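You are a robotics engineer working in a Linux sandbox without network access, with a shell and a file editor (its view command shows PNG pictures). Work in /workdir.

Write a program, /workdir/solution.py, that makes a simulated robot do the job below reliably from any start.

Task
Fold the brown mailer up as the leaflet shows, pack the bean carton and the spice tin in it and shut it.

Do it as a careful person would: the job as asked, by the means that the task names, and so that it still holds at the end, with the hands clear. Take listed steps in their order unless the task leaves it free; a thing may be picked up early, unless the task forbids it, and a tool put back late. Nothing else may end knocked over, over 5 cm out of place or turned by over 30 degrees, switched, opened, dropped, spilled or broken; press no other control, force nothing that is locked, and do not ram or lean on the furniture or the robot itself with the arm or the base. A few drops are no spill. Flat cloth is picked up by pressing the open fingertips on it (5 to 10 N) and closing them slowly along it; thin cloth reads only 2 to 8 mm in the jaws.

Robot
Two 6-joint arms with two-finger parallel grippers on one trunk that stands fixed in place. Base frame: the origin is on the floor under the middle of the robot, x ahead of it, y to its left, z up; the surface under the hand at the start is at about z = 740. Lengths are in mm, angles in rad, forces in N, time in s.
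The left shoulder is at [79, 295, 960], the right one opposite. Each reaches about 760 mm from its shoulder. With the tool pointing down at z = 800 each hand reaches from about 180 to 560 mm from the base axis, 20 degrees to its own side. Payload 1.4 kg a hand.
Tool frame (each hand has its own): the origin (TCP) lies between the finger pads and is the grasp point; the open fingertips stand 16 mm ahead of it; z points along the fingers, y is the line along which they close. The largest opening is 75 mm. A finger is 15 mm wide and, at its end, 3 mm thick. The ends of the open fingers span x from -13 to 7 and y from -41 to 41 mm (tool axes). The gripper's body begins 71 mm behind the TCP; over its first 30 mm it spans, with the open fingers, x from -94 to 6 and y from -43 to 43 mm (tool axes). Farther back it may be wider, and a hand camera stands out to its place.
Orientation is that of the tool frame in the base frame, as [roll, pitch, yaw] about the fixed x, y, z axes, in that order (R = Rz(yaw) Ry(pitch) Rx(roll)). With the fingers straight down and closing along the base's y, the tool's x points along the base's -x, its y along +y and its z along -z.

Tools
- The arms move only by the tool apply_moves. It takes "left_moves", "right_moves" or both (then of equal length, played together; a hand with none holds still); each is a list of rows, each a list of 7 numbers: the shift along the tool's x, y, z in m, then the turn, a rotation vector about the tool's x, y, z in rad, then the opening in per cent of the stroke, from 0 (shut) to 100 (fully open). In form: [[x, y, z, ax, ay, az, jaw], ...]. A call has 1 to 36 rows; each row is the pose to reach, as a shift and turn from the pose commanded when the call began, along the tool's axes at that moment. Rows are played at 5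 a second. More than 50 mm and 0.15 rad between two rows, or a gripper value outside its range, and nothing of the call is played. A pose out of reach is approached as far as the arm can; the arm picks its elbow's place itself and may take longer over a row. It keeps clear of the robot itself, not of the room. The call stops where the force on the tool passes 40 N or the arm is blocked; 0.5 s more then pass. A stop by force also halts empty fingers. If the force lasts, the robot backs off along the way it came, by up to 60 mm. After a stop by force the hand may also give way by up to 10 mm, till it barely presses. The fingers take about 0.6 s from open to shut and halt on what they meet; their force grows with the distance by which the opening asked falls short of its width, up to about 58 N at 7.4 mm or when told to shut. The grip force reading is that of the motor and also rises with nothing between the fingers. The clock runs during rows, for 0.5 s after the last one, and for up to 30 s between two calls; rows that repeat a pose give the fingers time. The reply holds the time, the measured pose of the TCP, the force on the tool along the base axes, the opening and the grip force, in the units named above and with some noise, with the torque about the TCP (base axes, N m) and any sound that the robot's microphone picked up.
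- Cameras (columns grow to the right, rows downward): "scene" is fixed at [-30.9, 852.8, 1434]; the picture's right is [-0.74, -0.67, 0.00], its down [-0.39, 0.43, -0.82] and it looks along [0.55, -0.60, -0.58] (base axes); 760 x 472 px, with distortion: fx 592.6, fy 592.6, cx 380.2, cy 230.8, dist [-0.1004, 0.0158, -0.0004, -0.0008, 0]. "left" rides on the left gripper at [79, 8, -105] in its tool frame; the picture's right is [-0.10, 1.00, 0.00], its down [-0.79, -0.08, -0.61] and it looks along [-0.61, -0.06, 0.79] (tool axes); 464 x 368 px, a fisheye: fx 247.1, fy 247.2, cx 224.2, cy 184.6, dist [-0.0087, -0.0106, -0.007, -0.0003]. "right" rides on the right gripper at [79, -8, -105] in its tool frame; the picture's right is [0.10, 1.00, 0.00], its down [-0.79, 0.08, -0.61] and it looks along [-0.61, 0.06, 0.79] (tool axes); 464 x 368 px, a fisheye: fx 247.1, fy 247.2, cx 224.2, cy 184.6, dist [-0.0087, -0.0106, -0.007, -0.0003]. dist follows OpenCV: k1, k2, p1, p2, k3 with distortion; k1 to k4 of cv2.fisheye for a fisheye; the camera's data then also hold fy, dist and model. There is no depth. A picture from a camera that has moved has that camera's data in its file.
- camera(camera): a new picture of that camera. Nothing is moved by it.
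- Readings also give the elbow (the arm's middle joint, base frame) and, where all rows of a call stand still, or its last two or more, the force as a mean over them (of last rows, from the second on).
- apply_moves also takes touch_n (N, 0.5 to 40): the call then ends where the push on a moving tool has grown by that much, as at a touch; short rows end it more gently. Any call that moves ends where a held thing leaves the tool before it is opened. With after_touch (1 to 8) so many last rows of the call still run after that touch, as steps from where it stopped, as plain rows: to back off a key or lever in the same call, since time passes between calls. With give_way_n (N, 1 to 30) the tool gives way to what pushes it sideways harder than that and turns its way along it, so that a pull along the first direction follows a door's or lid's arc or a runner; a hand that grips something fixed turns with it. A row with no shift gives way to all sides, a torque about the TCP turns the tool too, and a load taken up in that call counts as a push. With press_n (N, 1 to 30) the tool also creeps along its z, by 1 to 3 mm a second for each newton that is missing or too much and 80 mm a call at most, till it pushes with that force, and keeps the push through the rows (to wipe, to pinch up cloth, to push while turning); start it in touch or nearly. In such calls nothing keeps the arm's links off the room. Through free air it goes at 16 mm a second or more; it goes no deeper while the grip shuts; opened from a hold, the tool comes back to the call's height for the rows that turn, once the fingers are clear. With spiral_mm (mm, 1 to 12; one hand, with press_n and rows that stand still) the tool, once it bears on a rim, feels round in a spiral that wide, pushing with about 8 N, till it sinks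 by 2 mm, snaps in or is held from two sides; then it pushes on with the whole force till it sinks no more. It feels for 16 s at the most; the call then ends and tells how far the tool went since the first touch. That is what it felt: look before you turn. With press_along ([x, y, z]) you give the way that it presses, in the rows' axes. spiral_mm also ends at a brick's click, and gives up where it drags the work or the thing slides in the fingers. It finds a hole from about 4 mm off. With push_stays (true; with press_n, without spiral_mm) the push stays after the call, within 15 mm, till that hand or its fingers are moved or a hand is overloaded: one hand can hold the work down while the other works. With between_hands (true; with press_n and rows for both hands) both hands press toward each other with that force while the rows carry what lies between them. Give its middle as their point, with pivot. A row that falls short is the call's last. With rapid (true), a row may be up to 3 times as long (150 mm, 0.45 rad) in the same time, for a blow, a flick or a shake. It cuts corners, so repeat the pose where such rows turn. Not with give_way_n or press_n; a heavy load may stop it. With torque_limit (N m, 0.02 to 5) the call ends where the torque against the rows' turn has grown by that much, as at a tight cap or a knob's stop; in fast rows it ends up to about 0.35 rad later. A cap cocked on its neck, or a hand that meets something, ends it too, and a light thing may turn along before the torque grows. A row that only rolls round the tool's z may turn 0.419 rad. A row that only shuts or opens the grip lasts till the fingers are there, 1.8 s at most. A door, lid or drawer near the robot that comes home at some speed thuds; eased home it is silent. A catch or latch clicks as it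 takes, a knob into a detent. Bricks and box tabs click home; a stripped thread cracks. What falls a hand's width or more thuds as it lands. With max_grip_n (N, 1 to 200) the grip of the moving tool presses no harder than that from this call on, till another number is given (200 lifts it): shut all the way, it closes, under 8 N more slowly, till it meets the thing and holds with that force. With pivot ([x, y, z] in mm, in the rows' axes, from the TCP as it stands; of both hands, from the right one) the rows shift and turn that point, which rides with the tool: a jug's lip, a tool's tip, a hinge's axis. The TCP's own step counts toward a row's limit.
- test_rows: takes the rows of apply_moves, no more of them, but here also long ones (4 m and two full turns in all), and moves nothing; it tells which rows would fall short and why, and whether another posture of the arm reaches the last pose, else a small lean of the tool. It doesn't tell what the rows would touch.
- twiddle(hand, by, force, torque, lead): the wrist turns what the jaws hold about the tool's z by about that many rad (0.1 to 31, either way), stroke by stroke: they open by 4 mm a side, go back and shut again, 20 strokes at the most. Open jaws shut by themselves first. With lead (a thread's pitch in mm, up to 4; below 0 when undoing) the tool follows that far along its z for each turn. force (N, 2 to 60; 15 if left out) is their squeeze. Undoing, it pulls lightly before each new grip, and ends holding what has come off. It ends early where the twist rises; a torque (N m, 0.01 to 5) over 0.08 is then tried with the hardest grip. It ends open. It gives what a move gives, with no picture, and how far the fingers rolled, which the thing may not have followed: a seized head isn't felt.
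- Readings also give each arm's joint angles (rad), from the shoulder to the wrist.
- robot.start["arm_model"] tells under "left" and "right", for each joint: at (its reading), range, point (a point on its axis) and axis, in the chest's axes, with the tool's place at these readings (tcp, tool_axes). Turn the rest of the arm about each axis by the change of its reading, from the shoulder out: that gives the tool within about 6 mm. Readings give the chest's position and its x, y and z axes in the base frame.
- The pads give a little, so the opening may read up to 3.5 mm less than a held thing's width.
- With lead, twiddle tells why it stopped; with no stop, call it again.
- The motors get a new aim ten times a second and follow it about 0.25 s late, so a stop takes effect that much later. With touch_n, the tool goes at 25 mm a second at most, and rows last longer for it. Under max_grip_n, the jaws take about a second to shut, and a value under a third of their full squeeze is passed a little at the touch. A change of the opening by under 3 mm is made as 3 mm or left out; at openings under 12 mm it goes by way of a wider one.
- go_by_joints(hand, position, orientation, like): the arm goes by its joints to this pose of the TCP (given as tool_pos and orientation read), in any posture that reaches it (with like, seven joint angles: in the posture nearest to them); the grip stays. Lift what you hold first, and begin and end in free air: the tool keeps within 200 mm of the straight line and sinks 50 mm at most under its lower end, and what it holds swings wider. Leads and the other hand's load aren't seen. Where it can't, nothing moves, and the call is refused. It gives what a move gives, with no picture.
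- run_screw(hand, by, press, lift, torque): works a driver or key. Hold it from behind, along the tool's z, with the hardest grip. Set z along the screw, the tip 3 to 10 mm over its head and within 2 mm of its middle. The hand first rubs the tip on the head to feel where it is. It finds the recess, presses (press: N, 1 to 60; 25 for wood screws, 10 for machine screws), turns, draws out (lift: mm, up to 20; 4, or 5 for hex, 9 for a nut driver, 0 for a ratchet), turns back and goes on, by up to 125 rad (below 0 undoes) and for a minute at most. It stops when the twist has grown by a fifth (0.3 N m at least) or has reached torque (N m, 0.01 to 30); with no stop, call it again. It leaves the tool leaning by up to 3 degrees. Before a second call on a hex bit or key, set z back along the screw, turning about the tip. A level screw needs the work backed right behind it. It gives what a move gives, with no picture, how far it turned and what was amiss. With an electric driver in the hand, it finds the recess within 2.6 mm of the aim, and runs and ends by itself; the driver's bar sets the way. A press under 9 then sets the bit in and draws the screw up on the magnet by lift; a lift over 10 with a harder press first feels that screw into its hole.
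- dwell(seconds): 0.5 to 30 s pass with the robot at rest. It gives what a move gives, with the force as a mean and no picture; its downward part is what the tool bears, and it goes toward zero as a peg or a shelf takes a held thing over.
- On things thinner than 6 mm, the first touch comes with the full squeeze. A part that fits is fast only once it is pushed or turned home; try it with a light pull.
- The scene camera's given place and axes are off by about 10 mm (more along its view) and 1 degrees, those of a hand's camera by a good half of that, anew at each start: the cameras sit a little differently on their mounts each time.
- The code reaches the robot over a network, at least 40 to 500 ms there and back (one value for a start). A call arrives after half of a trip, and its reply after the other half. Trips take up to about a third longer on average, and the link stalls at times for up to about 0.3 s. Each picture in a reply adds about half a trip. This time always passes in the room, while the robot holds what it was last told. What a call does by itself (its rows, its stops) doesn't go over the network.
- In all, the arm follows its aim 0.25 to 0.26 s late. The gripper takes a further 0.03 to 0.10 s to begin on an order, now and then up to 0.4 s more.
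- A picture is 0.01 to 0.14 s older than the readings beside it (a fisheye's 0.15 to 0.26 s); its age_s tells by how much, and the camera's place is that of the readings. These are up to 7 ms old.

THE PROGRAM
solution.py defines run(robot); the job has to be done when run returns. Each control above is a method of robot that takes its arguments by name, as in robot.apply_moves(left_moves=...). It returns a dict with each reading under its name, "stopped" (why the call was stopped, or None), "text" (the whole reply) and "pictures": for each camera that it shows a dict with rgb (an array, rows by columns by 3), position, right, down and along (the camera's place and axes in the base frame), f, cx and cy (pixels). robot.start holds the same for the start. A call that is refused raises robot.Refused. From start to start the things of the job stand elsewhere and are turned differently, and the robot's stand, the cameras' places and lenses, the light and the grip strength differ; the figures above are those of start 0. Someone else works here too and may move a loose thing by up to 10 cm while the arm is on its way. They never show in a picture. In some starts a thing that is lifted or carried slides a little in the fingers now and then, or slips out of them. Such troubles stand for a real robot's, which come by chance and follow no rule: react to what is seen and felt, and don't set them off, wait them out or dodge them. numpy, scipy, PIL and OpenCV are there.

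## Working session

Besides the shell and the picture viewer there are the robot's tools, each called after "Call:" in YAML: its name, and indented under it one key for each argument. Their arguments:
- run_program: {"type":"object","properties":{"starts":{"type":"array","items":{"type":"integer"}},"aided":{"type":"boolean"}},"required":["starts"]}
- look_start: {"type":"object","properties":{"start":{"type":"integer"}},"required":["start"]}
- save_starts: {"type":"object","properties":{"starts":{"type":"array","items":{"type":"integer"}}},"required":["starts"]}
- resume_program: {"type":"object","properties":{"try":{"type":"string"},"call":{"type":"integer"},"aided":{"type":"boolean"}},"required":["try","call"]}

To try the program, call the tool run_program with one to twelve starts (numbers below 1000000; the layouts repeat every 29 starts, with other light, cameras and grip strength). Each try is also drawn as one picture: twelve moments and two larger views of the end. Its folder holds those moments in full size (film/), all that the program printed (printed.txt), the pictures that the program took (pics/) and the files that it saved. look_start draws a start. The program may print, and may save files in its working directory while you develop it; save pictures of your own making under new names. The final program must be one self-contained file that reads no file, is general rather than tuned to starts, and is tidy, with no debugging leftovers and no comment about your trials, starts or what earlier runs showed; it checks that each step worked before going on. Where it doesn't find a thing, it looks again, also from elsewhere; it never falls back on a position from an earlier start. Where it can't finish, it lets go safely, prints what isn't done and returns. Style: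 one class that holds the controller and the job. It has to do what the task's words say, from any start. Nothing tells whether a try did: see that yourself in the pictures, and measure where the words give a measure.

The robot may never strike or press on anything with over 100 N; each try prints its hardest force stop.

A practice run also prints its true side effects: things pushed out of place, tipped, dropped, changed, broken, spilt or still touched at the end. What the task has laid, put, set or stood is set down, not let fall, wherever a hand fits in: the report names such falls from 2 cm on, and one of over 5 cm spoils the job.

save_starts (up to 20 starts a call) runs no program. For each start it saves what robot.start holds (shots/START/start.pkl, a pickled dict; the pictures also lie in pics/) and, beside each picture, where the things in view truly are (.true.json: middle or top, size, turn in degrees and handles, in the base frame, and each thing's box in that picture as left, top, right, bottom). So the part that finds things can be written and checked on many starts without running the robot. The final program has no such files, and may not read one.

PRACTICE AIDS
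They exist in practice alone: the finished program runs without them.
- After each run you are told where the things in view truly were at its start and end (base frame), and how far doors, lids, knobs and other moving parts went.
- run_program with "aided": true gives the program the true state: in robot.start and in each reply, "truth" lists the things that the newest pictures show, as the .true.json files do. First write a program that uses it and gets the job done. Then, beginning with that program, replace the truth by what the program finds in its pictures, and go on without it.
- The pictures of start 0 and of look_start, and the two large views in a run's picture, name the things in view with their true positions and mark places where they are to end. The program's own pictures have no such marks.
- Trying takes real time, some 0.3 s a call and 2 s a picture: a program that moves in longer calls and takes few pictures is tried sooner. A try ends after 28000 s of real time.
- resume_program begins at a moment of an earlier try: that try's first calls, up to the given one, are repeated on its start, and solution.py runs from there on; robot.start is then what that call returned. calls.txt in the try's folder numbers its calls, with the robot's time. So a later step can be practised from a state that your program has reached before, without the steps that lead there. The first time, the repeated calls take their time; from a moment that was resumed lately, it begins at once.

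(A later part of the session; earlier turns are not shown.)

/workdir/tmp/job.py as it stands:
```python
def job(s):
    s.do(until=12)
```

View /workdir/runs/138_start104/film.png

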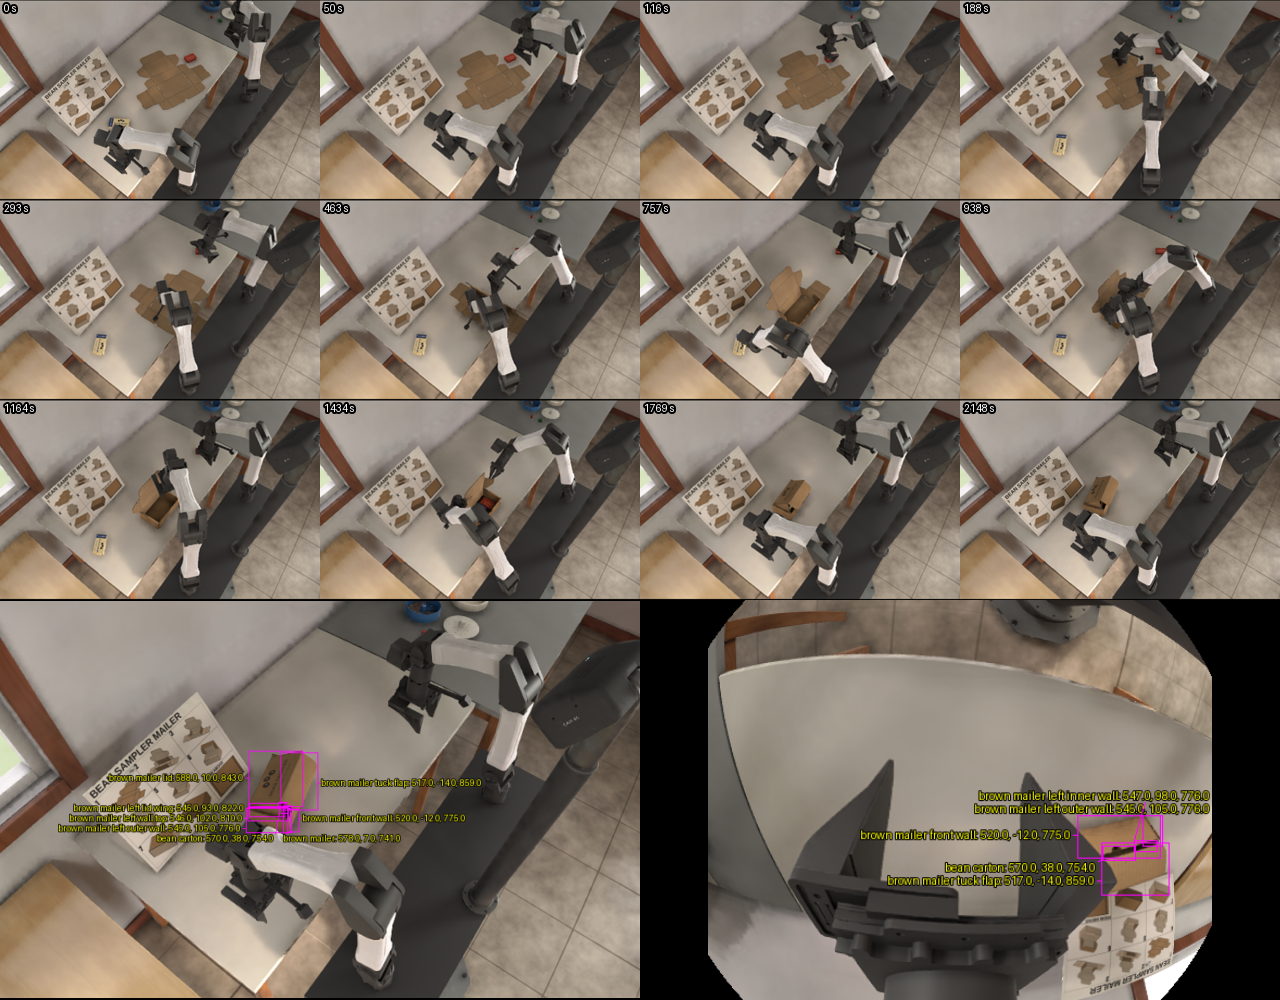

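```bash
cd /workdir; cat runs/138_start104/printed.txt runs/138_start100/printed.txt; cat src/70_steps.py
```

```text
Not done: set the box straight, set the wings square, shut the lid.
Trouble: the bean carton cannot be picked up
Trouble: the bean carton cannot be picked up
Trouble: the bean carton cannot be picked up
Trouble: the bean carton cannot be picked up
Not done: pack the bean carton, stand the lid up, fold the flaps of the lid, shut the lid.

    # ---- The steps of the leaflet

    def off(self, goal):
        """How far the mailer is from the goal, counting a degree as 3 mm."""
        return max(norm(goal[:3, 3] - self.box[:3, 3]), 3 * abs(wrap(yaw_of(goal) - yaw_of(self.box))))

    def laid_out(self):
        return self.off(self.station) < 18 and self.box[0, 3] > STATION - 8

    def lay_out(self):
        """Turn the blank so that its lid points to one hand and its front wall to the other."""
        self.clear_way()
        self.slide(self.station)

    def start_lid(self):
        self.assign(HANDS[self.side > 0], self.side)
        self.pin(PIN, 0, 35, 18)
        self.pry(across(0), (0, 310.5), (0, -1), (0, 61.7), 7, 1.6, 38, .7)
        self.folds['lid'] = 9
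        self.unpin()

    def start_walls(self):
        """Bend the stiff creases of both long walls for the first time."""
        self.assign(HANDS[self.side > 0], self.side)
        flat = self.folds['front'] < 10
        self.pin(PIN, 0, -74 if flat else 35, 16)
        ways = [self.way(across(lean, 22), (0, y, z), gap=0) for lean, y, z in UNDER_LID]
        self.jump(self.worker, ways[0])
        self.work(*ways, step=15)
        if flat:
            self.bend_front(55)
            self.unpin(65)
            self.help(self.way(PIN, (0, 25, 68)))
            self.pinned = self.bear_down(self.helper, self.way(PIN, (0, 35, 3)), 18)
        self.work(*[self.on_wall(1, a, force=np.interp(a, [12, 25], [0, 1]))
                    for a in range(14, 75, 6)], hold=2)
        self.folds.update(front=18, back=32, lid=24)
        self.work(self.on_wall(1, 20, 85, force=0), self.on_wall(1, 15, 150, force=0))
        self.unpin()

    def fold_back_wall(self):
        """Bend the back wall far over; the pin makes way for the lid while the wall is held down."""
        self.assign(HANDS[self.side > 0], self.side)
        self.pin(PIN, 0, -40, 17)
        self.raise_wall(1)
        push, self.pinned = self.pinned, None
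        retreat = [self.way(PIN, (0, y, z)) for y, z in ((-42, 3), (-54, 14), (-98, 14))]
        self.help(*retreat, step=12)
        self.crease_wall(1)
        self.help(*retreat[::-1], retreat[0]._replace(force=-push * UP), step=12)
        self.pinned = push
        self.release_wall(1)
        self.folds.update({('back ear', side): -12 for side in SIDES}, lid=0)
        self.unpin(45)

    def fold_front_wall(self):
        self.assign(HANDS[self.side < 0], self.side)
        self.pin(across(0, 22), 50, 20, 16)
        self.raise_wall(-1)
        self.crease_wall(-1)
        self.release_wall(-1)
        self.folds.update({('front ear', side): -28 for side in SIDES})
        self.unpin(20)

    def move_box(self, hand, side, goal):
        self.assign(hand, side)
        self.stand_by(self.helper)
        self.carry(goal)

    def take_side(self, side):
        """Put the working hand over a side wall and hold the floor down with the other one."""
        self.assign(HANDS[side > 0], side)
        self.pin(along(-10, 27), -37, -8, 20)

    def fold_ears(self, side):
        self.take_side(side)
        for end, name in ((1, 'back ear'), (-1, 'front ear')):
            if self.folds[name, side] < 75:
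                self.fold_ear(end, 170 if end > 0 else 155)
                self.folds[name, side] = 84
        self.unpin(20)

    def start_side_wall(self, side):
        self.take_side(side)
        if not self.rolled(-side):
            for end in WALLS:
                self.draw_upright(end)
        self.pry(along(0, 25), (242, -8), (-1, 0), (103.3, 0), 7, 1.8, 40)
        self.folds.update({('outer', side): 3, ('ridge', side): 12})
        self.unpin(20)

    def rolled(self, side):
        return self.folds['outer', side] > 80 and sum(map(self.folds.get, side_wall(side))) > 250

    def fold_side_wall(self, side):
        self.take_side(side)
        if self.rolled(side):
            self.jump(self.worker, self.way(along(0, 25), (100, -8, 110), gap=36))
            self.work(self.way(along(0, 25), (100, -8, 26)))
        else:
            self.roll_side()
        self.folds.update(dict.fromkeys([*side_wall(side), *ears(side), *WALLS.values()], 89.7))
        self.press_tabs(side)
        self.unpin(20)

    def pack(self, item):
        self.find(item)
        if self.choose_grip(item, [item.tilt]) is None:
            around = grown(covered([self.box], [PANELS['floor'][3]]), 110)
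            self.park(item, np.minimum(depth_in(around == 0) - depth_in(around), self.table + 10))
        self.stand_by(HANDS[item.hand == 'left'])
        grip = self.pick(item, [item.tilt])
        origin, self.places[item] = self.places[item], None
        try:
            self.play({item.hand: [shifted(self.holding(origin, grip), 70 * UP)._replace(gap=0)]})
            self.stow(item)
        except Snag:
            if self.holds(item):
                self.settle(item.hand)
                self.let_up(item.hand, 60)
                self.jump(item.hand, shifted(self.holding(origin, grip), 70 * UP)._replace(gap=0), 60)
                self.set_down(item, origin, grip)
            raise

    def stand_lid_up(self):
        self.assign('left', -1)
        self.clamp_lid()
        self.bend_lid(38)
        self.unclamp_lid()

    def fold_flaps(self):
        """Fold the left wing, and hold the lid by it while the right wing and the tuck are folded."""
        self.assign('left', -1)
        clamp = self.folds['wing', -1] < 60 and self.folds['tuck'] < 45
        if clamp:
            self.clamp_lid()
        self.fold_flap(WING, 160)
        self.work(self.pinching(CLAMP, 158), step=8)
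        self.work(self.pinching(CLAMP, 170)._replace(gap=0), hold=4, max_grip_n=45)
        if self.read_gap('left') < 3.5:
            raise Snag('the fingers have lost the wing')
        self.folds['wing', -1] = 160
        if clamp:
            self.unclamp_lid()
        self.assign('right')
        self.pinned = .1
        for flap, target, rest in ((WING, 162, 100), (TUCK, 136, 75)):
            if self.folds[flap.name] < rest - 13:
                self.fold_flap(flap, target)
                self.leave_flap(flap)
                self.folds[flap.name] = rest
        self.pinned = None
        self.stand_by('right')
        self.assign('left', -1)
        self.leave_flap(WING)
        self.folds['wing', -1] = 100

    def shut(self):
        self.stand_by('left')
        self.assign('right')
        if self.folds['lid'] < 60:
            self.lead_tuck()
        else:
            self.jump(self.worker, self.on_lid(self.folds['lid'] - 20, 0))
        self.press_lid()
        self.folds.update(lid=90, tuck=90)

    def steps(self):
        """The steps, each with whether it is done, what does it and the hinges that it bends."""
        folds = self.folds
        walls, wings = list(WALLS.values()), [('wing', side) for side in SIDES]
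        top = ['lid', 'tuck', *wings]
        sided = any(folds['outer', side] > 45 for side in SIDES)
        upright = {wall: sided or folds[wall] > (
            68 if self.off(self.station) > 100 else 84 - 4 * self.tries[f'raise the {wall} wall'])
            for wall in WALLS.values()}
        started = all(upright.values()) or (folds['front'] > 9 and folds['back'] > 19) or folds['back'] > 60
        lifted = started or self.height('tuck') > 14
        closed = folds['lid'] > 60
        flapped = folds['tuck'] > 62 and min(map(folds.get, wings)) > 80
        steps = [
            Step('lay the blank out', lifted or self.laid_out(), self.lay_out, []),
            Step('lift the lid', lifted, self.start_lid, ['lid']),
            Step('start the long walls', started, self.start_walls, [*walls, 'lid']),
            Step('raise the back wall', upright['back'], self.fold_back_wall, [*walls, 'lid']),
            Step('raise the front wall', upright['front'], self.fold_front_wall, walls),
            Step('turn the mailer', sided or self.off(self.bench) < 18,
                 partial(self.move_box, HANDS[self.side > 0], self.side, self.bench), walls)]
        steps += [Step(f'fold the {HANDS[side > 0]} ears in', min(map(folds.get, ears(side))) > 68,
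                       partial(self.fold_ears, side), walls + ears(side)) for side in SIDES]
        for side in SIDES[::-1]:
            steps += [Step(f'lift the {HANDS[side > 0]} wall',
                           folds['outer', side] > 30 or self.height(('inner', side)) > 13,
                           partial(self.start_side_wall, side), side_wall(side)[:2]),
                      Step(f'roll the {HANDS[side > 0]} wall in', self.rolled(side) and self.tabs[side] > 0,
                           partial(self.fold_side_wall, side), walls + ears(side) + side_wall(side))]
        steps.append(Step('set the box straight', closed or self.off(BERTH) < (35 if self.packed else 16),
                          partial(self.move_box, 'right', 1, BERTH), ['lid']))
        steps += [Step(f'pack the {item.name}', item in self.packed, partial(self.pack, item), ['lid'])
                  for item in ITEMS]
        return steps + [
            Step('stand the lid up', folds['lid'] > 0 or folds['wing', 1] > 20, self.stand_lid_up, ['lid']),
            Step('fold the flaps of the lid', closed or flapped, self.fold_flaps, top),
            Step('set the wings square', closed or max(map(folds.get, wings)) < 96,
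                 partial(self.spread_wings, 88), top),
            Step('shut the lid', folds['lid'] > 84, self.shut, top)]

    def attempt(self, act, *arguments):
        """Try something; if it goes wrong, say so and get the hands free."""
        try:
            act(*arguments)
        except (Snag, self.robot.Refused) as snag:
            print(f'Trouble: {snag}')
            self.withdraw()
            return False
        return True

    def advance(self, step):
        """Do the step, and look at what has come of it."""
        self.tries[step.name] += 1
        self.attempt(step.act)
        return any(self.attempt(self.inspect, step.hinges) for _ in range(3))

    def undone(self):
        return [step for step in self.steps() if not step.done]

    def run(self):
        if not any(self.attempt(self.survey) for _ in range(2)):
            print('Nothing is done: the blank has not been found.')
            return
        while self.undone():
            step = self.undone()[0]
            if self.tries[step.name] >= TRIES or not self.advance(step):
                print('Not done: ' + ', '.join(step.name for step in self.undone()) + '.')
                break
        for hand in HANDS:
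            self.attempt(self.stand_by, hand)


def run(robot):
    Packer(robot).run()
```

```bash
cd /workdir && cat src/60_close.py
```

```text
    # ---- Packing

    def holding(self, place, grip):
        """The way of the open hand round an item at the place, with its lower fingertip on the table."""
        height = abs(grip[2, 1]) * STROKE / 2
        return Way(place[:3, :3] @ grip, place[:3, 3] + height * UP, np.zeros(3), STROKE)

    def handles(self, item, place, *grips):
        """Whether the hand can take the item from the place with one of the grips."""
        return any(all(self.reaches(item.hand, shifted(self.holding(place, grip), height * UP))
                       for height in (0, 70)) for grip in grips)

    def choose_grip(self, item, tilts):
        """Tool axes in the item's frame with which the hand can take it across its width, or None."""
        grips = (rz(flip) @ rx(lean) @ aim(0, tilt)
                 for lean, tilt, flip in product((0, 8, -8), tilts, (0, 180)))
        return next((grip for grip in grips if self.handles(item, self.places[item], grip)), None)

    def find(self, item):
        """Look for the item if its place is not known."""
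        for hand in (item.hand, *HANDS):
            if self.places[item] is None:
                views = self.look_around(hand, SURVEY[:2] + SURVEY[-1:])
                self.places[item] = self.locate(item, views, self.area)
        if self.places[item] is None:
            raise Snag(f'the {item.name} is not to be seen')

    def holds(self, item):
        return abs(self.read_gap(item.hand) - item.size[1]) < 7

    def pick(self, item, tilts):
        """Take the item with the fingers at one of the tilts; gives the grip."""
        hand = item.hand
        for _ in range(8):
            searched = self.places[item] is None
            self.find(item)
            place, grip = self.places[item], self.choose_grip(item, tilts)
            if grip is None:
                self.places[item] = None
                raise Snag(f'the {item.name} is out of reach')
            above = shifted(self.holding(place, grip), 60 * UP)
            self.jump(hand, above)
            self.play({hand: [above]}, hold=2, max_grip_n=200)
            seen = self.locate(item, [self.view(hand)], grown(covered([place], [footprint(item)]), 120))
            seen = self.places[item] = place if seen is None and searched else seen
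            if seen is None:
                continue
            if (seen[:3, 0] @ place[:3, 0]) < 0:
                seen = self.places[item] = nudged(seen, 0, 0, 180)
            if norm(seen[:3, 3] - place[:3, 3]) > 15 or abs(wrap(yaw_of(seen) - yaw_of(place))) > 8:
                continue
            if self.grasp(item, self.holding(seen, grip)):
                return grip
        raise Snag(f'the {item.name} cannot be picked up')

    def grasp(self, item, goal):
        """Come down round the item, making up for what the joints trail by, and lift it a little."""
        hand, way = item.hand, goal
        for height in (42, 33):
            self.play({hand: [shifted(way, height * UP)]}, hold=1)
            way = shifted(way, .8 * (goal.tip - apply(self.tool_pose(hand), TIP)) * (1, 1, 0))
        self.play({hand: [shifted(way, (item.size[2] - 8) * UP)]}, step=6, hold=1)
        if self.read_force(hand)[2] < 9:
            self.land(hand, way)
            self.play({hand: [shifted(way, 3 * UP)]})
            self.play({hand: [shifted(way, 3 * UP)._replace(gap=0)]}, hold=4, max_grip_n=item.squeeze)
            self.play({hand: [shifted(way, 25 * UP)._replace(gap=0)]}, step=8)
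            if self.holds(item):
                return True
            self.play({hand: [shifted(way, 6 * UP)._replace(gap=0), shifted(way, 6 * UP)]}, hold=2)
        self.play({hand: [shifted(way, 60 * UP)]}, max_grip_n=200)
        return False

    def make_sure(self, item):
        if not self.holds(item):
            self.places[item] = None
            raise Snag(f'the {item.name} has slipped from the fingers')

    def set_down(self, item, spot, grip):
        way = self.holding(spot, grip)
        self.play({item.hand: [shifted(way, 25 * UP)._replace(gap=0)]})
        self.make_sure(item)
        self.play({item.hand: [shifted(way, 4 * UP)._replace(gap=0)]}, step=6, hold=1)
        self.play({item.hand: [shifted(way, 4 * UP)]}, hold=3, max_grip_n=200)
        self.play({item.hand: [shifted(way, 70 * UP)]})
        self.places[item] = spot

    def overhang(self, item):
        """How far the held item's middle lies ahead of the fingertips, as the hand's camera sees it."""
        view, grip = self.view(item.hand), aim(0, item.tilt)
        held = inv(pose(grip, 3 * UP - grip @ TIP) @ self.arms[item.hand].mount)
        change, agreed = fit_edges([(likeness(view, item.colour), block(item))],
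                                   lambda change: [(view.lens, [held @ twist(change)])],
                                   vec(10, 1, 3, .08, .1, .02), (40, 24, 12, 6, 4))
        return change[0] if agreed > .25 else 0

    def stow(self, item):
        """Set the item that its hand holds down on the mailer's floor."""
        self.assign(item.hand)
        x, y, yaw = item.berth
        axes = rz(yaw) @ rx(item.lean) @ aim(0, item.tilt)
        tipped = 1 + item.size[1] / 2 * cos_sin(abs(item.lean))[1]
        self.jump(item.hand, self.way(axes, (np.sign(x) * 200, -30, 130)), 60)
        self.make_sure(item)
        x, y, _ = vec(x, y, 0) - rz(yaw)[:, 0] * self.overhang(item)
        tips = [vec(.8 * x, -36, 125), vec(.85 * x, -12, 90), vec(.95 * x, y - 10, 40)]
        above = [self.way(axes, tip) for tip in tips]
        self.work(*above, step=15)
        for tip in np.linspace(tips[-1], (x, y, 10 + tipped), 6):
            self.work(self.way(axes, tip), hold=1)
            self.make_sure(item)
            if self.read_force(item.hand)[2] > 11:
                break
        self.work(self.way(axes, tip - tipped * UP), step=4, hold=1)
        self.let_go(item.size[1] + 8)
        self.work(*above[::-1], step=15)

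    # ---- Shutting

    def outside(self, flap, angle, gap, push=1, off=3.5):
        """A way with the front finger's tip at the outer face of a wing or of the tuck."""
        upright = max(0, cos_sin(angle)[0])
        lean = flap.lean * push * upright
        frame = panel_frames({**self.folds, 'lid': self.folds['lid'] + lean, flap.name: angle})[flap.name]
        lid = rx(90 + max(3, self.folds['lid']) + 9 * upright)
        inset = np.interp(angle, [24, 60, 100, 130], [0, 1, 1, .4]) * flap.inset
        spot = vec(*flap.spot, -off) - (0, inset, 0)
        return self.way(lid @ in_plane(np.interp(angle, [60, 130], flap.slants)),
                        apply(frame, spot) - lid[:, 2] * gap / 2,
                        flap.push * push * (frame[:3, 2] - .7 * (flap is WING) * upright * frame[:3, 0]), gap)

    def pinching(self, flap, angle):
        """A way with one fingertip on the flap, and the other one behind the lid."""
        frames = panel_frames({**self.folds, flap.name: angle})
        x, y, height = apply(inv(frames['lid']) @ frames[flap.name], (*flap.spot, 0))
        return self.way(frames['lid'][:3, :3] @ in_plane(flap.slants[1]),
                        apply(frames['lid'], (x, y, height / 2)), gap=height + 3)

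    def fold_flap(self, flap, target):
        """Sweep a flap of the lid in with one finger, then pinch it toward the lid with both."""
        def sweeping(angle, push, off=3.5):
            return self.outside(flap, angle, np.interp(angle, [30, 80], [0, 62]), push, off)

        rest = max(0, self.folds[('wing', self.mirror[0]) if flap is WING else flap.name])
        clear = sweeping(min(rest, 60), 0, 25 - min(rest, 60) / 5)
        self.jump(self.worker, shifted(clear, -50 * clear.axes[:, 2]))
        self.work(clear)
        angles = np.r_[min(rest, 96):121:12]
        for pair in np.array_split(angles, (len(angles) + 1) // 2):
            self.work(*[sweeping(a, ramp(a, rest, 18 + 3 * rest)) for a in pair], step=10, hold=1)
        for angle in np.linspace(130, target, 3):
            self.work(self.pinching(flap, angle), step=5, hold=2)

    def leave_flap(self, flap):
        clear = self.outside(flap, 60, 62, 0, 12)
        self.work(self.outside(flap, 125, 56, .5), hold=2, max_grip_n=200)
        self.work(self.outside(flap, 95, 62, 0), clear, step=12)
        self.work(shifted(clear, -70 * clear.axes[:, 2]))

    def on_wing(self, lid, x=74, y=203, slant=74):
        """A way with the helping hand astride the lid, or the flat wing at its own side."""
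        frame = panel_frames({**self.folds, 'lid': lid})['lid']
        axes = frame[:3, :3] if x < 100 else rx(90 + max(3, lid))
        return self.way(axes @ in_plane(-slant) @ rz(180), apply(frame, (-x, y, 0)), gap=50)

    def to_lid(self):
        return [self.on_wing(self.folds['lid'], *spot) for spot in ((180, 260, 50), (140, 230, 55), ())]

    def clamp_lid(self):
        ways = self.to_lid()
        self.jump(self.helper, ways[0])
        self.help(*ways, hold=1)
        self.help(ways[-1]._replace(gap=0), hold=3, max_grip_n=50)
        if not 1 < self.read_gap(self.helper) < 8:
            raise Snag('the fingers have missed the lid')
        self.pinned = .1

    def unclamp_lid(self):
        ways, self.pinned = self.to_lid(), None
        self.help(ways[-1]._replace(gap=0))
        self.help(ways[-1], hold=2, max_grip_n=200)
        self.help(*ways[::-1])

    def bend_lid(self, target, rest=6):
        """Bend the clamped lid forward, bearing down through it so that the box stays."""
        def bearing(lid):
            force = rx(90 + lid) @ vec(0, -9, np.interp(lid, [rest, target], [0, 3]))
            return self.on_wing(lid)._replace(gap=0, force=self.box[:3, :3] @ force)

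        self.help(*map(bearing, np.linspace(self.folds['lid'], target, 8)), step=8, hold=2)
        self.help(*map(bearing, np.linspace(target, rest, 6)), step=8)
        self.folds['lid'] = rest

    def spreading(self, angle, back=0, push=0):
        """A way with the inner finger at the inner face of the wing's free edge."""
        frames = panel_frames({**self.folds, WING.name: angle})
        axes = aim(120, 68)
        edge = apply(frames[WING.name], (149, 188, 1.5))
        outward = unit(axes[:, 1] * axes[0, 1])
        return self.way(axes, edge + (20 - back) * axes[:, 2] + 25 * outward, push * outward, 50)

    def spread_wings(self, target):
        """Bend both wings outward at once, so that they come to rest square."""
        def both(*poses):
            ways = {}
            for hand, side in zip(HANDS, (-1, 1)):
                self.assign(hand, side)
                ways[hand] = [self.spreading(*p) for p in poses]
            return ways

        for hand, ways in both((45, 60)).items():
            self.jump(hand, ways[0])
        self.play(both((45, 60), (112, 38), (112, 0)), hold=1)
        for angle in (100, 94, target):
            self.play(both((angle, 0, .5)), step=6, hold=2)
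        self.play(both((100, 0), (100, 38), (45, 60)), step=12)
        self.folds.update({('wing', side): 92 for side in SIDES})

    def cornering(self, lid, tuck, reach=36, ease=0):
        """A way with one fingertip on the tuck and the other one on the lid's back."""
        frames = panel_frames({**self.folds, 'back': 90, 'lid': lid, 'tuck': tuck})
        axes = rx(90 + .35 * max(lid, 10)) @ in_plane(np.interp(lid, [10, 60], [45, 25]))
        front, closing = apply(frames['tuck'], (0, 249.3 + reach, -2.5)), axes[:, 1]
        gap = ease + (apply(inv(frames['lid']), front)[2] + 1.5) / (closing @ frames['lid'][:3, 2])
        return self.way(axes, front - closing * gap / 2, gap=gap)

    def on_lid(self, lid, push=2):
        """A way with the open hand's rear fingertip on the lid, near its front edge."""
        axes = rx(110) @ in_plane(25)
        frame = panel_frames({**self.folds, 'back': 90, 'lid': lid})['lid']
        return self.way(axes, apply(frame, (0, 212, -2)) + axes[:, 1] * 35, -push * UP, 70)

    def lead_tuck(self):
        """Bend the tuck in between two fingertips, and lower the lid till the tuck is in the box."""
        lid, tuck = self.folds['lid'], self.folds['tuck']
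        first = self.cornering(lid, tuck, ease=25)
        self.jump(self.worker, shifted(first, 25 * UP))
        self.work(first, step=15)
        for angles, ease in zip(np.linspace((lid, tuck), (30, 126), 4)[1:], (17, 8, 0)):
            self.work(self.cornering(*angles, ease=ease), step=8, hold=1)
        for angle in (38, 46, 52, 58, 63, 68):
            self.work(self.cornering(angle, 126), step=8, hold=1)

    def press_lid(self):
        for angle, push in ((70, 2), (76, 2), (82, 2), (86, 3), (90, 4), (92, 5), (92, 7)):
            self.work(self.on_lid(angle, push), step=6, hold=1)
        self.work(self.on_lid(85, 0), step=4, hold=2)
        self.work(self.on_lid(60, 0), hold=5)
```

```bash
cd /workdir && ls runs/138_start104 runs/138_start104/film; ls runs/138_start104/pics/*.png | wc -l; ls runs/138_start104/pics/*scene.png | tail -32 | xargs -n1 basename | tr '\n' ' '; sed -n '880,884p' runs/138_start104/calls.txt; cat dev/mont.py; cat tmp/fresh.py mk.sh tr.sh
```

```text
runs/138_start104:
calls.txt
film
film.png
pics
printed.txt
solution.py

runs/138_start104/film:
00_0s.png
01_50s.png
02_116s.png
03_188s.png
04_293s.png
05_463s.png
06_757s.png
07_938s.png
08_1164s.png
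09_1434s.png
10_1769s.png
11_2148s.png
151
000_scene.png 880 1558.5 s apply_moves
881 1559.5 s apply_moves
882 1560.6 s dwell
883 1560.7 s camera
884 1565.2 s apply_moves
import sys,cv2,glob,numpy as np
# mont.py run pattern scale cols [from] [to]
run,pat,sc,cols=sys.argv[1],sys.argv[2],float(sys.argv[3]),int(sys.argv[4])
d=glob.glob('/workdir/runs/%s*'%run)[0]
fs=sorted(f for p in pat.split(',') for f in glob.glob(d+'/'+p))
a=int(sys.argv[5]) if len(sys.argv)>5 else 0; z=int(sys.argv[6]) if len(sys.argv)>6 else None
fs=fs[a:z]; ims=[]
for f in fs:
    i=cv2.imread(f); i=cv2.resize(i,None,fx=sc,fy=sc,interpolation=cv2.INTER_CUBIC if sc>1 else cv2.INTER_AREA)
    if ('left' in f or 'right' in f) and '/pics/' in f: i=i[::-1,::-1].copy()
    cv2.putText(i,f.split('/')[-1][:-4],(5,18),0,.6,(0,0,255),2); ims.append(i)
H=max(i.shape[0] for i in ims);W=max(i.shape[1] for i in ims)
ims=[cv2.copyMakeBorder(i,0,H-i.shape[0],0,W-i.shape[1],0) for i in ims]
while len(ims)%cols: ims.append(ims[0]*0)
cv2.imwrite('/workdir/tmp/m.png',np.vstack([np.hstack(ims[i:i+cols]) for i in range(0,len(ims),cols)]))
import sys; sys.path.insert(0,'/workdir/dev')
from harness import *
def job(s):
    s.survey(); s.do()
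def run(robot): guard(Dev(robot), job)
#!/bin/bash
# usage: mk.sh RUN CALL  -> solution.py from tmp/job.py
cd /workdir
(echo "import sys; sys.path.insert(0,'/workdir/dev')"; echo "from harness import *"; cat tmp/job.py; echo "def run(robot): guard(resume(robot,'$1',$2),job)") > solution.py
#!/bin/bash
# tr.sh RUN FROM TO : trace between call numbers
awk -v a=$2 -v b=$3 '{ if (match($0,/\[[0-9]+\]/)) n=substr($0,RSTART+1,RLENGTH-2)+0; if (n>=a && n<=b) print }' /workdir/runs/$1*/trace.txt | grep -v -e 'inspect:' -e 'stand_by:' | cut -c1-${4:-160}
```

```bash
cd /workdir && cat src/00_head.py src/50_job.py
```

```text
"""Folds a roll-end mailer up from its flat blank, packs a carton and a tin in it and shuts it.

Lengths are in mm, forces in N, angles in degrees (joint angles in rad). The mailer's own frame
lies on the table under the middle of its floor, y toward the lid and x toward its right side.
"""
import re
from collections import Counter, namedtuple
from contextlib import suppress
from copy import deepcopy
from functools import partial
from itertools import permutations, product
from types import SimpleNamespace

import cv2
import numpy as np
from numpy.lib.stride_tricks import sliding_window_view
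from numpy.linalg import inv, norm
from scipy.linalg import block_diag
from scipy.ndimage import map_coordinates
from scipy.sparse.csgraph import shortest_path
from scipy.spatial import KDTree
from scipy.spatial.distance import cdist
from scipy.spatial.transform import Rotation

HANDS = ('left', 'right')
SIDES = (1, -1)
TABLE = 740.0
UP = np.array([0.0, 0.0, 1.0])
TIP = np.array([5.0, 0.0, 16.0])                    # the fingertips' middle in the tool frame
STROKE = 75.0
JOINTS = [0, 1, 3, 4, 5, 6]                         # the readings that belong to real joints
STIFFNESS = np.array([300, 330, 330, 16, 16, 9.0])  # N m per rad
FRICTION = np.radians([.07, .3, .17, .8, .8, .7])   # how far a joint trails its command
SAG = np.radians([0, 0, 0, .45, 0, -.15])
WRIST = np.array([[88, 0, -122, 18], [-45, 0, -235, 48], [-112, 0, -175, 33], [-44, 0, -80, 50]])
TRUNK = 178                                         # the balls of WRIST stay ahead of this x
LEVERS = np.array([400, 350, 300, 200, 170, 110.0])  # how far a rad of each joint moves the hand
LINK_BALLS = np.array([(1.5, 50), (1.75, 53), (2, 66), (2.25, 58), (2.5, 50), (2.75, 52), (3, 47),
                       (4, 52), (5, 35)])           # place along the chain of joints, radius
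HAND_BALLS = np.array([(-44, 0, -130, 32), (-68, 18, -86, 33), (-20, 18, -86, 33), (45, 0, -120, 16),
                       (84, 0, -120, 20), (-24, 10, -42, 28), (-6, 4, -10, 15), (3, 1, 10, 6.0)])
DETOURS = ((0, 40, 0), (0, 110, 0), (0, 200, 0), (50, 0, 0), (120, 0, 0), (120, 80, 0), (0, 0, 70),
           (0, 60, 150), (0, 160, 150))             # back along the fingers, up, outward
SHORTFALL = r'(left|right) hand out of reach.*?row (\d+).*?short by ([\d.]+) mm and ([\d.]+) rad'

Way = namedtuple('Way', 'axes tip force gap')


class Snag(Exception):
    """A step has not worked."""


def vec(*values):
    return np.array(values, float)


def unit(v):
    return np.asarray(v, float) / norm(v)


def cos_sin(degrees):
    return np.cos(np.radians(degrees)), np.sin(np.radians(degrees))


def wrap(degrees):
    return (degrees + 180) % 360 - 180


def spin(vector):
    return cv2.Rodrigues(np.asarray(vector, float))[0]


def unspin(axes):
    return Rotation.from_matrix(axes).as_rotvec()


def rx(degrees):
    return spin([np.radians(degrees), 0, 0])


def ry(degrees):
    return spin([0, np.radians(degrees), 0])


def rz(degrees):
    return spin([0, 0, np.radians(degrees)])


def pose(axes=np.eye(3), origin=(0, 0, 0)):
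    matrix = np.eye(4)
    matrix[:3, :3], matrix[:3, 3] = axes, origin
    return matrix


def flat_pose(x, y, yaw):
    return pose(rz(yaw), (x, y, TABLE))


def yaw_of(frame):
    return np.degrees(np.arctan2(frame[1, 0], frame[0, 0]))


def twist(six):
    return pose(spin(six[3:]), six[:3])


def untwist(frame):
    return np.r_[frame[:3, 3], unspin(frame[:3, :3])]


def hinged(point, axis, degrees):
    axes = spin(np.radians(degrees) * np.asarray(axis, float))
    return pose(axes, point - axes @ point)


def apply(frame, points):
    return np.asarray(points, float) @ frame[:3, :3].T + frame[:3, 3]


def aim(azimuth, tilt):
    """Tool axes whose fingers lean by tilt from straight down toward the azimuth."""
    return rz(azimuth) @ ry(-tilt) @ np.diag([-1.0, 1, -1])


def shifted(way, step):
    return way._replace(tip=way.tip + step)


def blend(a, b, share):
    """The way that lies this share of the way from a to b."""
    return Way(a.axes @ spin(share * unspin(a.axes.T @ b.axes)),
               *(u + share * (v - u) for u, v in zip(a[1:], b[1:])))


def chain(arm, q):
    """The tool's pose at these joint angles, and the joints' axes and places."""
    frame, axes, points = np.eye(4), [], []
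    for axis, point, angle in zip(arm.axes, arm.points, q - arm.zero):
        axes.append(frame[:3, :3] @ axis)
        points.append(apply(frame, point))
        frame = frame @ hinged(point, axis, np.degrees(angle))
    return frame @ arm.tool, np.array(axes), np.array(points)


def forward(arm, q):
    return chain(arm, q)[0]


def jacobian(frame, axes, points):
    return np.r_[np.cross(axes, frame[:3, 3] - points).T, axes.T]


def way_at(arm, q):
    frame = forward(arm, q)
    return Way(frame[:3, :3], apply(frame, TIP) + arm.shift, np.zeros(3), None)


def balls(arm, q, gap):
    """Middles and radii of balls that cover the arm, from the shoulder out to the fingertips."""
    frame, _, points = chain(arm, q)
    links = np.transpose([np.interp(LINK_BALLS[:, 0], range(6), values) for values in points.T])
    half = HAND_BALLS + np.outer(HAND_BALLS[:, 2] > -50, (0, gap / 2, 0, 0))
    hand = np.r_[half, half * (1, -1, 1, 1)]
    return np.r_[links, apply(frame, hand[:, :3])] + arm.shift, np.r_[LINK_BALLS[:, 1], hand[:, 3]]


def inverse(arm, way, q=None):
    """Joint angles that put the fingertips at the way, if need be a little turned, or None."""
    origin = way.tip - way.axes @ TIP
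    if q is None:
        bearing = np.arctan2(*(origin - arm.points[0])[1::-1])
        q = vec(bearing * arm.axes[0, 2], .7, 1.4, 1, 1.57, 0)
    low, high = arm.limits.T + arm.bias + [[.04], [-.04]]
    for count in range(70):
        frame, axes, points = chain(arm, q)
        weight = np.repeat([1, 200 if count < 40 else 25], 3)
        error = np.r_[way.tip - apply(frame, TIP), unspin(way.axes @ frame[:3, :3].T)]
        if norm(weight * error) < .05:
            return q
        slopes = jacobian(frame @ pose(origin=TIP), axes, points) * weight[:, None]
        urge = slopes.T @ (weight * error)
        free = ((q > low) | (urge > 0)) & ((q < high) | (urge < 0))
        step = np.linalg.solve((slopes * free).T @ (slopes * free) + 25 * np.eye(6), urge * free)
        q = np.clip(q + step * .4 / max(.4, np.abs(step).max()), low, high)
    return q if norm(error[:3]) < 1.5 and norm(error[3:]) < .15 else None

    # ---- Moving the blank

    def slide(self, goal, push=13):
        """Drag the blank toward the goal under two fingertips, which go farther as they slip on it."""
        beyond = nudged(goal, *.17 * (goal - self.box)[:2, 3], .17 * wrap(yaw_of(goal) - yaw_of(self.box)))
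        end, ways = self.plan_slide(self.route(self.box, beyond, MAILER.points))
        for hand in HANDS:
            first = ways[hand][0]
            self.jump(hand, shifted(first, 50 * UP))
            self.land(hand, first)
            self.play({hand: [first._replace(force=-push * UP)]})
            ways[hand] = [b._replace(force=push * (.45 * (b.tip - a.tip) / max(norm(b.tip - a.tip), 2) - UP))
                          for a, b in zip(ways[hand], ways[hand][1:])]
        for first in range(0, len(ways['left']), 4):
            self.play({hand: ways[hand][first:first + 4] for hand in HANDS}, step=8, hold=1)
            for hand in HANDS:
                height = apply(self.tool_pose(hand), TIP)[2] - TABLE - 3 + .07 * push
                self.arms[hand].shift = self.arms[hand].shift - np.clip(height, -1.5, 1.5) * UP
        self.box = nudged(end, *.2 * (self.box - end)[:2, 3], .2 * wrap(yaw_of(self.box) - yaw_of(end)))
        for hand in HANDS:
            self.let_up(hand, 60)

    # ---- Folding

    def pry(self, axes, edge, inward, hinge, push, lift, upto, follow=0):
        """Raise a panel that lies flat by the friction of a fingertip pushed against its edge."""
        edge, inward, hinge = vec(*edge, 0), vec(*inward, 0), vec(*hinge, 0)
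        before = edge - 10 * inward
        self.jump(self.worker, self.way(axes, before + 25 * UP, gap=0))
        self.land(self.worker, self.way(axes, before))
        height = 2
        for inset in (-10, -4, 3, 5):
            self.work(self.way(axes, edge + inset * inward + height * UP), step=5, hold=1)
            height += .7 * (1.3 - self.tip(self.worker)[2])
        self.work(*[self.way(axes, edge + 3 * inward - UP, share * push * inward - 3 * UP)
                    for share in (0, 0, .33, .67, 1)], hold=1)
        ways = []
        for angle in range(0, upto + 1, 2):
            swing = hinged(hinge, np.cross(UP, inward), angle)
            point = apply(swing, edge + .5 * UP)
            force = swing[:3, :3] @ (push * inward + lift * min(1, angle / 18) * UP)
            turned = spin(follow * unspin(swing[:3, :3])) @ axes
            ways.append(self.way(turned, point + 3 * inward, force))
        self.work(*ways)
        self.work(self.way(turned, point - 8 * inward + 5 * UP),
                  self.way(turned, before + (point[2] + 5) * UP), step=20)

    def on_wall(self, end, angle, reach=58, depth=None, force=1):
        """A way with the fingertips at the outer face of the back (end 1) or the front wall."""
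        c, s = cos_sin(angle)
        outward, inward = vec(0, end * c, s), vec(0, -end * s, c)
        depth = np.interp(angle, [70, 130], [4.5, 2]) if depth is None else depth
        tip = vec(28 * (end < 0), end * 61.7, 1.5) + reach * outward - depth * inward
        if end > 0:
            axes = across(np.interp(angle, [12, 25, 50, 70, 136, 155], [62, 66, 66, 58, 44, 28]),
                          np.interp(angle, [65, 110], [22, 12]))
        else:
            axes = across(np.interp(angle, [60, 136], [-55, -46]), 15)
        load = np.interp(angle, [105, 132, 144], [300, 500, 900] if end > 0 else [300, 300, 650])
        drag = np.interp(angle, [128, OVER, 152], [0, .45, .15]) * (end > 0)
        return self.way(axes, np.maximum(tip, (-np.inf, -np.inf, 2)),
                        force * load / reach * (inward - drag * outward), 0)

    def wall_angle(self, end):
        """The angle of a wall, as told by the fingertips that press on it."""
        _, y, z = self.tip(self.worker) - vec(0, end * 61.7, 1.5)
        return np.degrees(np.arctan2(z, end * y) - np.arcsin(2 / np.hypot(y, z)))

    def raise_wall(self, end):
        """Get behind a wall that stands off the table, and push it well past upright."""
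        rest = self.folds[WALLS[end]]
        start = min(70, rest)
        behind = self.on_wall(end, max(0, start - 12), 95, 12, 0)
        self.jump(self.worker, shifted(behind, 25 * UP * (end < 0)))
        self.work(behind, self.on_wall(end, start, 58, 14, 0), step=15)
        for angles in np.array_split(np.linspace(start, OVER, 16), 4):
            self.work(*[self.on_wall(end, a, force=np.interp(a, [rest, 125], [.2, 1])) for a in angles],
                      hold=1)

    def crease_wall(self, end, target=153):
        """Press a raised wall down to the target, so that it will spring back to upright."""
        angle = OVER
        for _ in range(8):
            short = target - self.wall_angle(end)
            if short < 1.5 or norm(self.read_force(self.worker)) > 26:
                break
            angles = angle + np.linspace(0, min(5, short + 1), 4)[1:]
            self.work(*[self.on_wall(end, a) for a in angles], hold=1)
            angle = angles[-1]
        self.folds[WALLS[end]] = min(86, .647 * (self.wall_angle(end) - 18))
        self.work(self.on_wall(end, OVER), step=6)

    def release_wall(self, end):
        easing = [self.on_wall(end, a, force=np.interp(a, [90, 150], [0, .8])) for a in range(130, 80, -10)]
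        self.work(*easing, self.on_wall(end, 70, 70, 25, 0))

    def bend_front(self, target):
        """Reach under the lid and tip the floor up, so that the pinned front wall takes a set."""
        def lifting(angle, force=0):
            swing = hinged(vec(0, -61.6, 1.5), (1, 0, 0), angle)
            return self.way(across(62, 22), apply(swing, (0, 116, -2)), force * swing[:3, 2])

        self.work(*[self.way(across(lean, 22), (0, y, z)) for lean, y, z in UNDER_LID], step=15)
        for angles in np.array_split(np.arange(5, target + 1, 5), 4):
            self.work(*[lifting(a, 2) for a in angles], hold=1)
        self.work(*[lifting(a) for a in range(target, 4, -10)])

    def carry(self, goal):
        """Slide the half-folded mailer to the goal by its front wall."""
        c, s = cos_sin(self.folds['front'])
        grip = vec(25, -61.6 - 42 * c, 42 * s)
        axes = across(0, next((tilt for tilt in (15, 22, 29) if self.reaches(
            self.worker, self.way(across(0, tilt), grip + 70 * UP), .1)), 36))
        self.jump(self.worker, self.way(axes, grip + 70 * UP, gap=36))
        self.work(self.way(axes, grip), hold=1)
        self.work(self.way(axes, grip, gap=0), hold=3, max_grip_n=20)
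        self.settle(self.worker)
        arm = self.arms[self.worker]
        held = inv(self.box) @ pose(arm.way.axes, arm.way.tip + arm.shift + 3 * UP)
        points = placed(MAILER, list(panel_frames(self.folds).values()))
        poses = [frame @ held for frame in self.route(self.box, goal, points)]
        ways = [Way(frame[:3, :3], frame[:3, 3], np.zeros(3), 0) for frame in poses]
        self.work(*ways, hold=2)
        self.box = goal
        self.work(ways[-1]._replace(tip=ways[-1].tip - 3 * UP, gap=36), hold=3, max_grip_n=200)
        self.let_up(self.worker, 70)

    def fold_ear(self, end, target):
        """Sweep the front (end -1) or the back ear in and past square, low over the floor."""
        axes = aim(135, 47) @ rz(106) if end > 0 else aim(160, 52) @ rz(76)

        def behind(angle):
            c, s = cos_sin(angle)
            return self.way(axes, (100 + 44 * c + 5 * s, end * (64 - 44 * s + 6 * c), 16))

        self.jump(self.worker, self.way(axes, (195, end * 114, 45), gap=0))
        self.work(self.way(axes, (180, end * 114, 15)), self.way(axes, (128, end * 114, 15)))
        self.work(*[behind(a) for a in [*range(-50, target, 20), target]], step=12, hold=1)
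        self.work(behind(110), self.way(axes, (130, end * 10, 25)), self.way(axes, (205, end * 10, 70)))

    def draw_upright(self, end):
        """Pull a long wall in by its ear, so that the ear does not stand out over the side wall."""
        def on_ear(angle, gap, push=0, back=0):
            swing = hinged(vec(0, end * 61.7, 1.5), (end, 0, 0), angle - 90)
            axes = swing[:3, :3] @ along(0, 46 if end > 0 else 22)
            tip = apply(swing, (100, 28 if end > 0 else -22, 33)) - back * axes[:, 2]
            return self.way(axes, tip, push * vec(0, -.6 * end, -.8), gap)

        rest = np.clip(self.folds[WALLS[end]], 72, 88)
        self.jump(self.worker, on_ear(rest, 36, back=70))
        self.work(on_ear(rest, 36), hold=1)
        self.work(on_ear(rest, 0), hold=4, max_grip_n=25)
        self.work(on_ear(92, 0, 8), step=3, hold=2)
        self.work(on_ear(88, 0))
        self.let_go(36)
        self.work(on_ear(88, 36, back=70))

    def roll_side(self):
        """Raise a side wall, roll its inner wall over the ears and pinch the two together."""
        def finger(x, z, lean, force=(0, 0, 0), gap=0):
            return self.way(along(lean, 25), vec(x, -8, z) + ry(lean) @ (gap / 2, 0, 0), force, gap)

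        def on_outer(angle):
            c, s = cos_sin(angle)
            reach, depth = np.interp(angle, [30, 70], [118, 110]), np.interp(angle, [20, 45], [12, 3])
            return finger(103.3 + reach * c + depth * s, max(3, 1.5 + reach * s - depth * c), 58,
                          2.2 * vec(-s, 0, c), np.interp(angle, [45, 90], [0, 58]))

        def on_inner(angle):
            c, s = cos_sin(angle)
            x, z = 103.3 - 42 * s + 3 * c, 69.5 + 42 * c + 3 * s
            return finger(x, z, min(58, np.degrees(np.arctan2(z - 55, 111 - x))),
                          np.interp(angle, [70, 110], [5, 3]) * vec(-c * (c > 0), 0, -s),
                          min(58, np.hypot(z - 55, 111 - x)))

        side = self.mirror[0]
        if self.folds['ridge', side] + self.folds['inner', side] > 60:
            self.jump(self.worker, finger(180, 75, 56, gap=58))
            self.work(finger(111, 87, 56, gap=58), *map(on_inner, (40, 55, 70)), step=12)
        else:
            under = np.clip(self.height(('inner', side)) - 13, 4, 9)
            self.jump(self.worker, finger(262, 30, 45))
            self.work(finger(262, under + 2, 58), finger(222, under, 58), step=15)
            self.work(*map(on_outer, range(10, 91, 10)), step=15)
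            self.work(*map(on_inner, range(10, 71, 15)), step=12)
        self.work(*map(on_inner, range(80, 111, 10)), step=12)
        for x, z, gap in ((64, 46, 46), (68, 40, 43), (72, 32, 40), (76, 24, 36)):
            self.work(finger(x, z, 0, -3 * UP, gap), step=8, hold=1)
            if self.read_force(self.worker)[2] > 11:
                break
        self.work(finger(x, z, 0, gap=gap)._replace(gap=0), hold=4, max_grip_n=25)
        self.work(self.way(along(0, 25), (100, -8, z)), hold=2)
        if self.read_gap(self.worker) > 33:
            raise Snag('the inner wall has caught on the ears')

    def press_ridge(self, side, gap, limit):
        """From astride a rolled wall, press on its top with the palm, up to the limit or a click."""
        axes, y, z, clicks = along(0, 46), 28, 21, self.tabs[side]
        self.let_go(max(12, self.read_gap(self.worker)) + 5)
        self.work(self.way(axes, (100, y, 27)), step=8)
        closing = [*np.arange(self.read_gap(self.worker) - 3.5, 13, -3.5), gap]
        self.work(*[self.way(axes, (100, y, 24), gap=narrower) for narrower in closing],
                  hold=5, max_grip_n=200 if gap else 14)
        for _ in range(14):
            _, drag, push = self.box[:3, :3].T @ self.read_force(self.worker)
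            if push > limit or self.tabs[side] > clicks:
                break
            if self.read_gap(self.worker) < gap - .8:
                self.let_go(15)
                self.work(self.way(axes, (100, y, z), gap=gap), hold=4)
            y, z = y + np.clip(.6 * drag, -5, 2) * (push > 6), z - np.interp(push, [6, 30], [3.5, 1.5])
            self.work(self.way(axes, (100, y, z)), step=3, hold=1)
        self.work(self.way(axes, (100, y, min(z + 8, 22))), self.way(axes, (100, 28, 22)), step=5)

    def press_tabs(self, side):
        """Press the tabs into their slots; one that rests on its slot's rim needs a squeeze as well."""
        self.pinned = 13
        for gap, limit in ((10, 27), (0, 29), (10, 33), (0, 33)):
            if not self.tabs[side]:
                self.press_ridge(side, gap, limit)
        self.press_ridge(side, 10, 26)
        self.let_go(36)
        self.work(self.way(along(0, 25), (100, -8, 110)))
```

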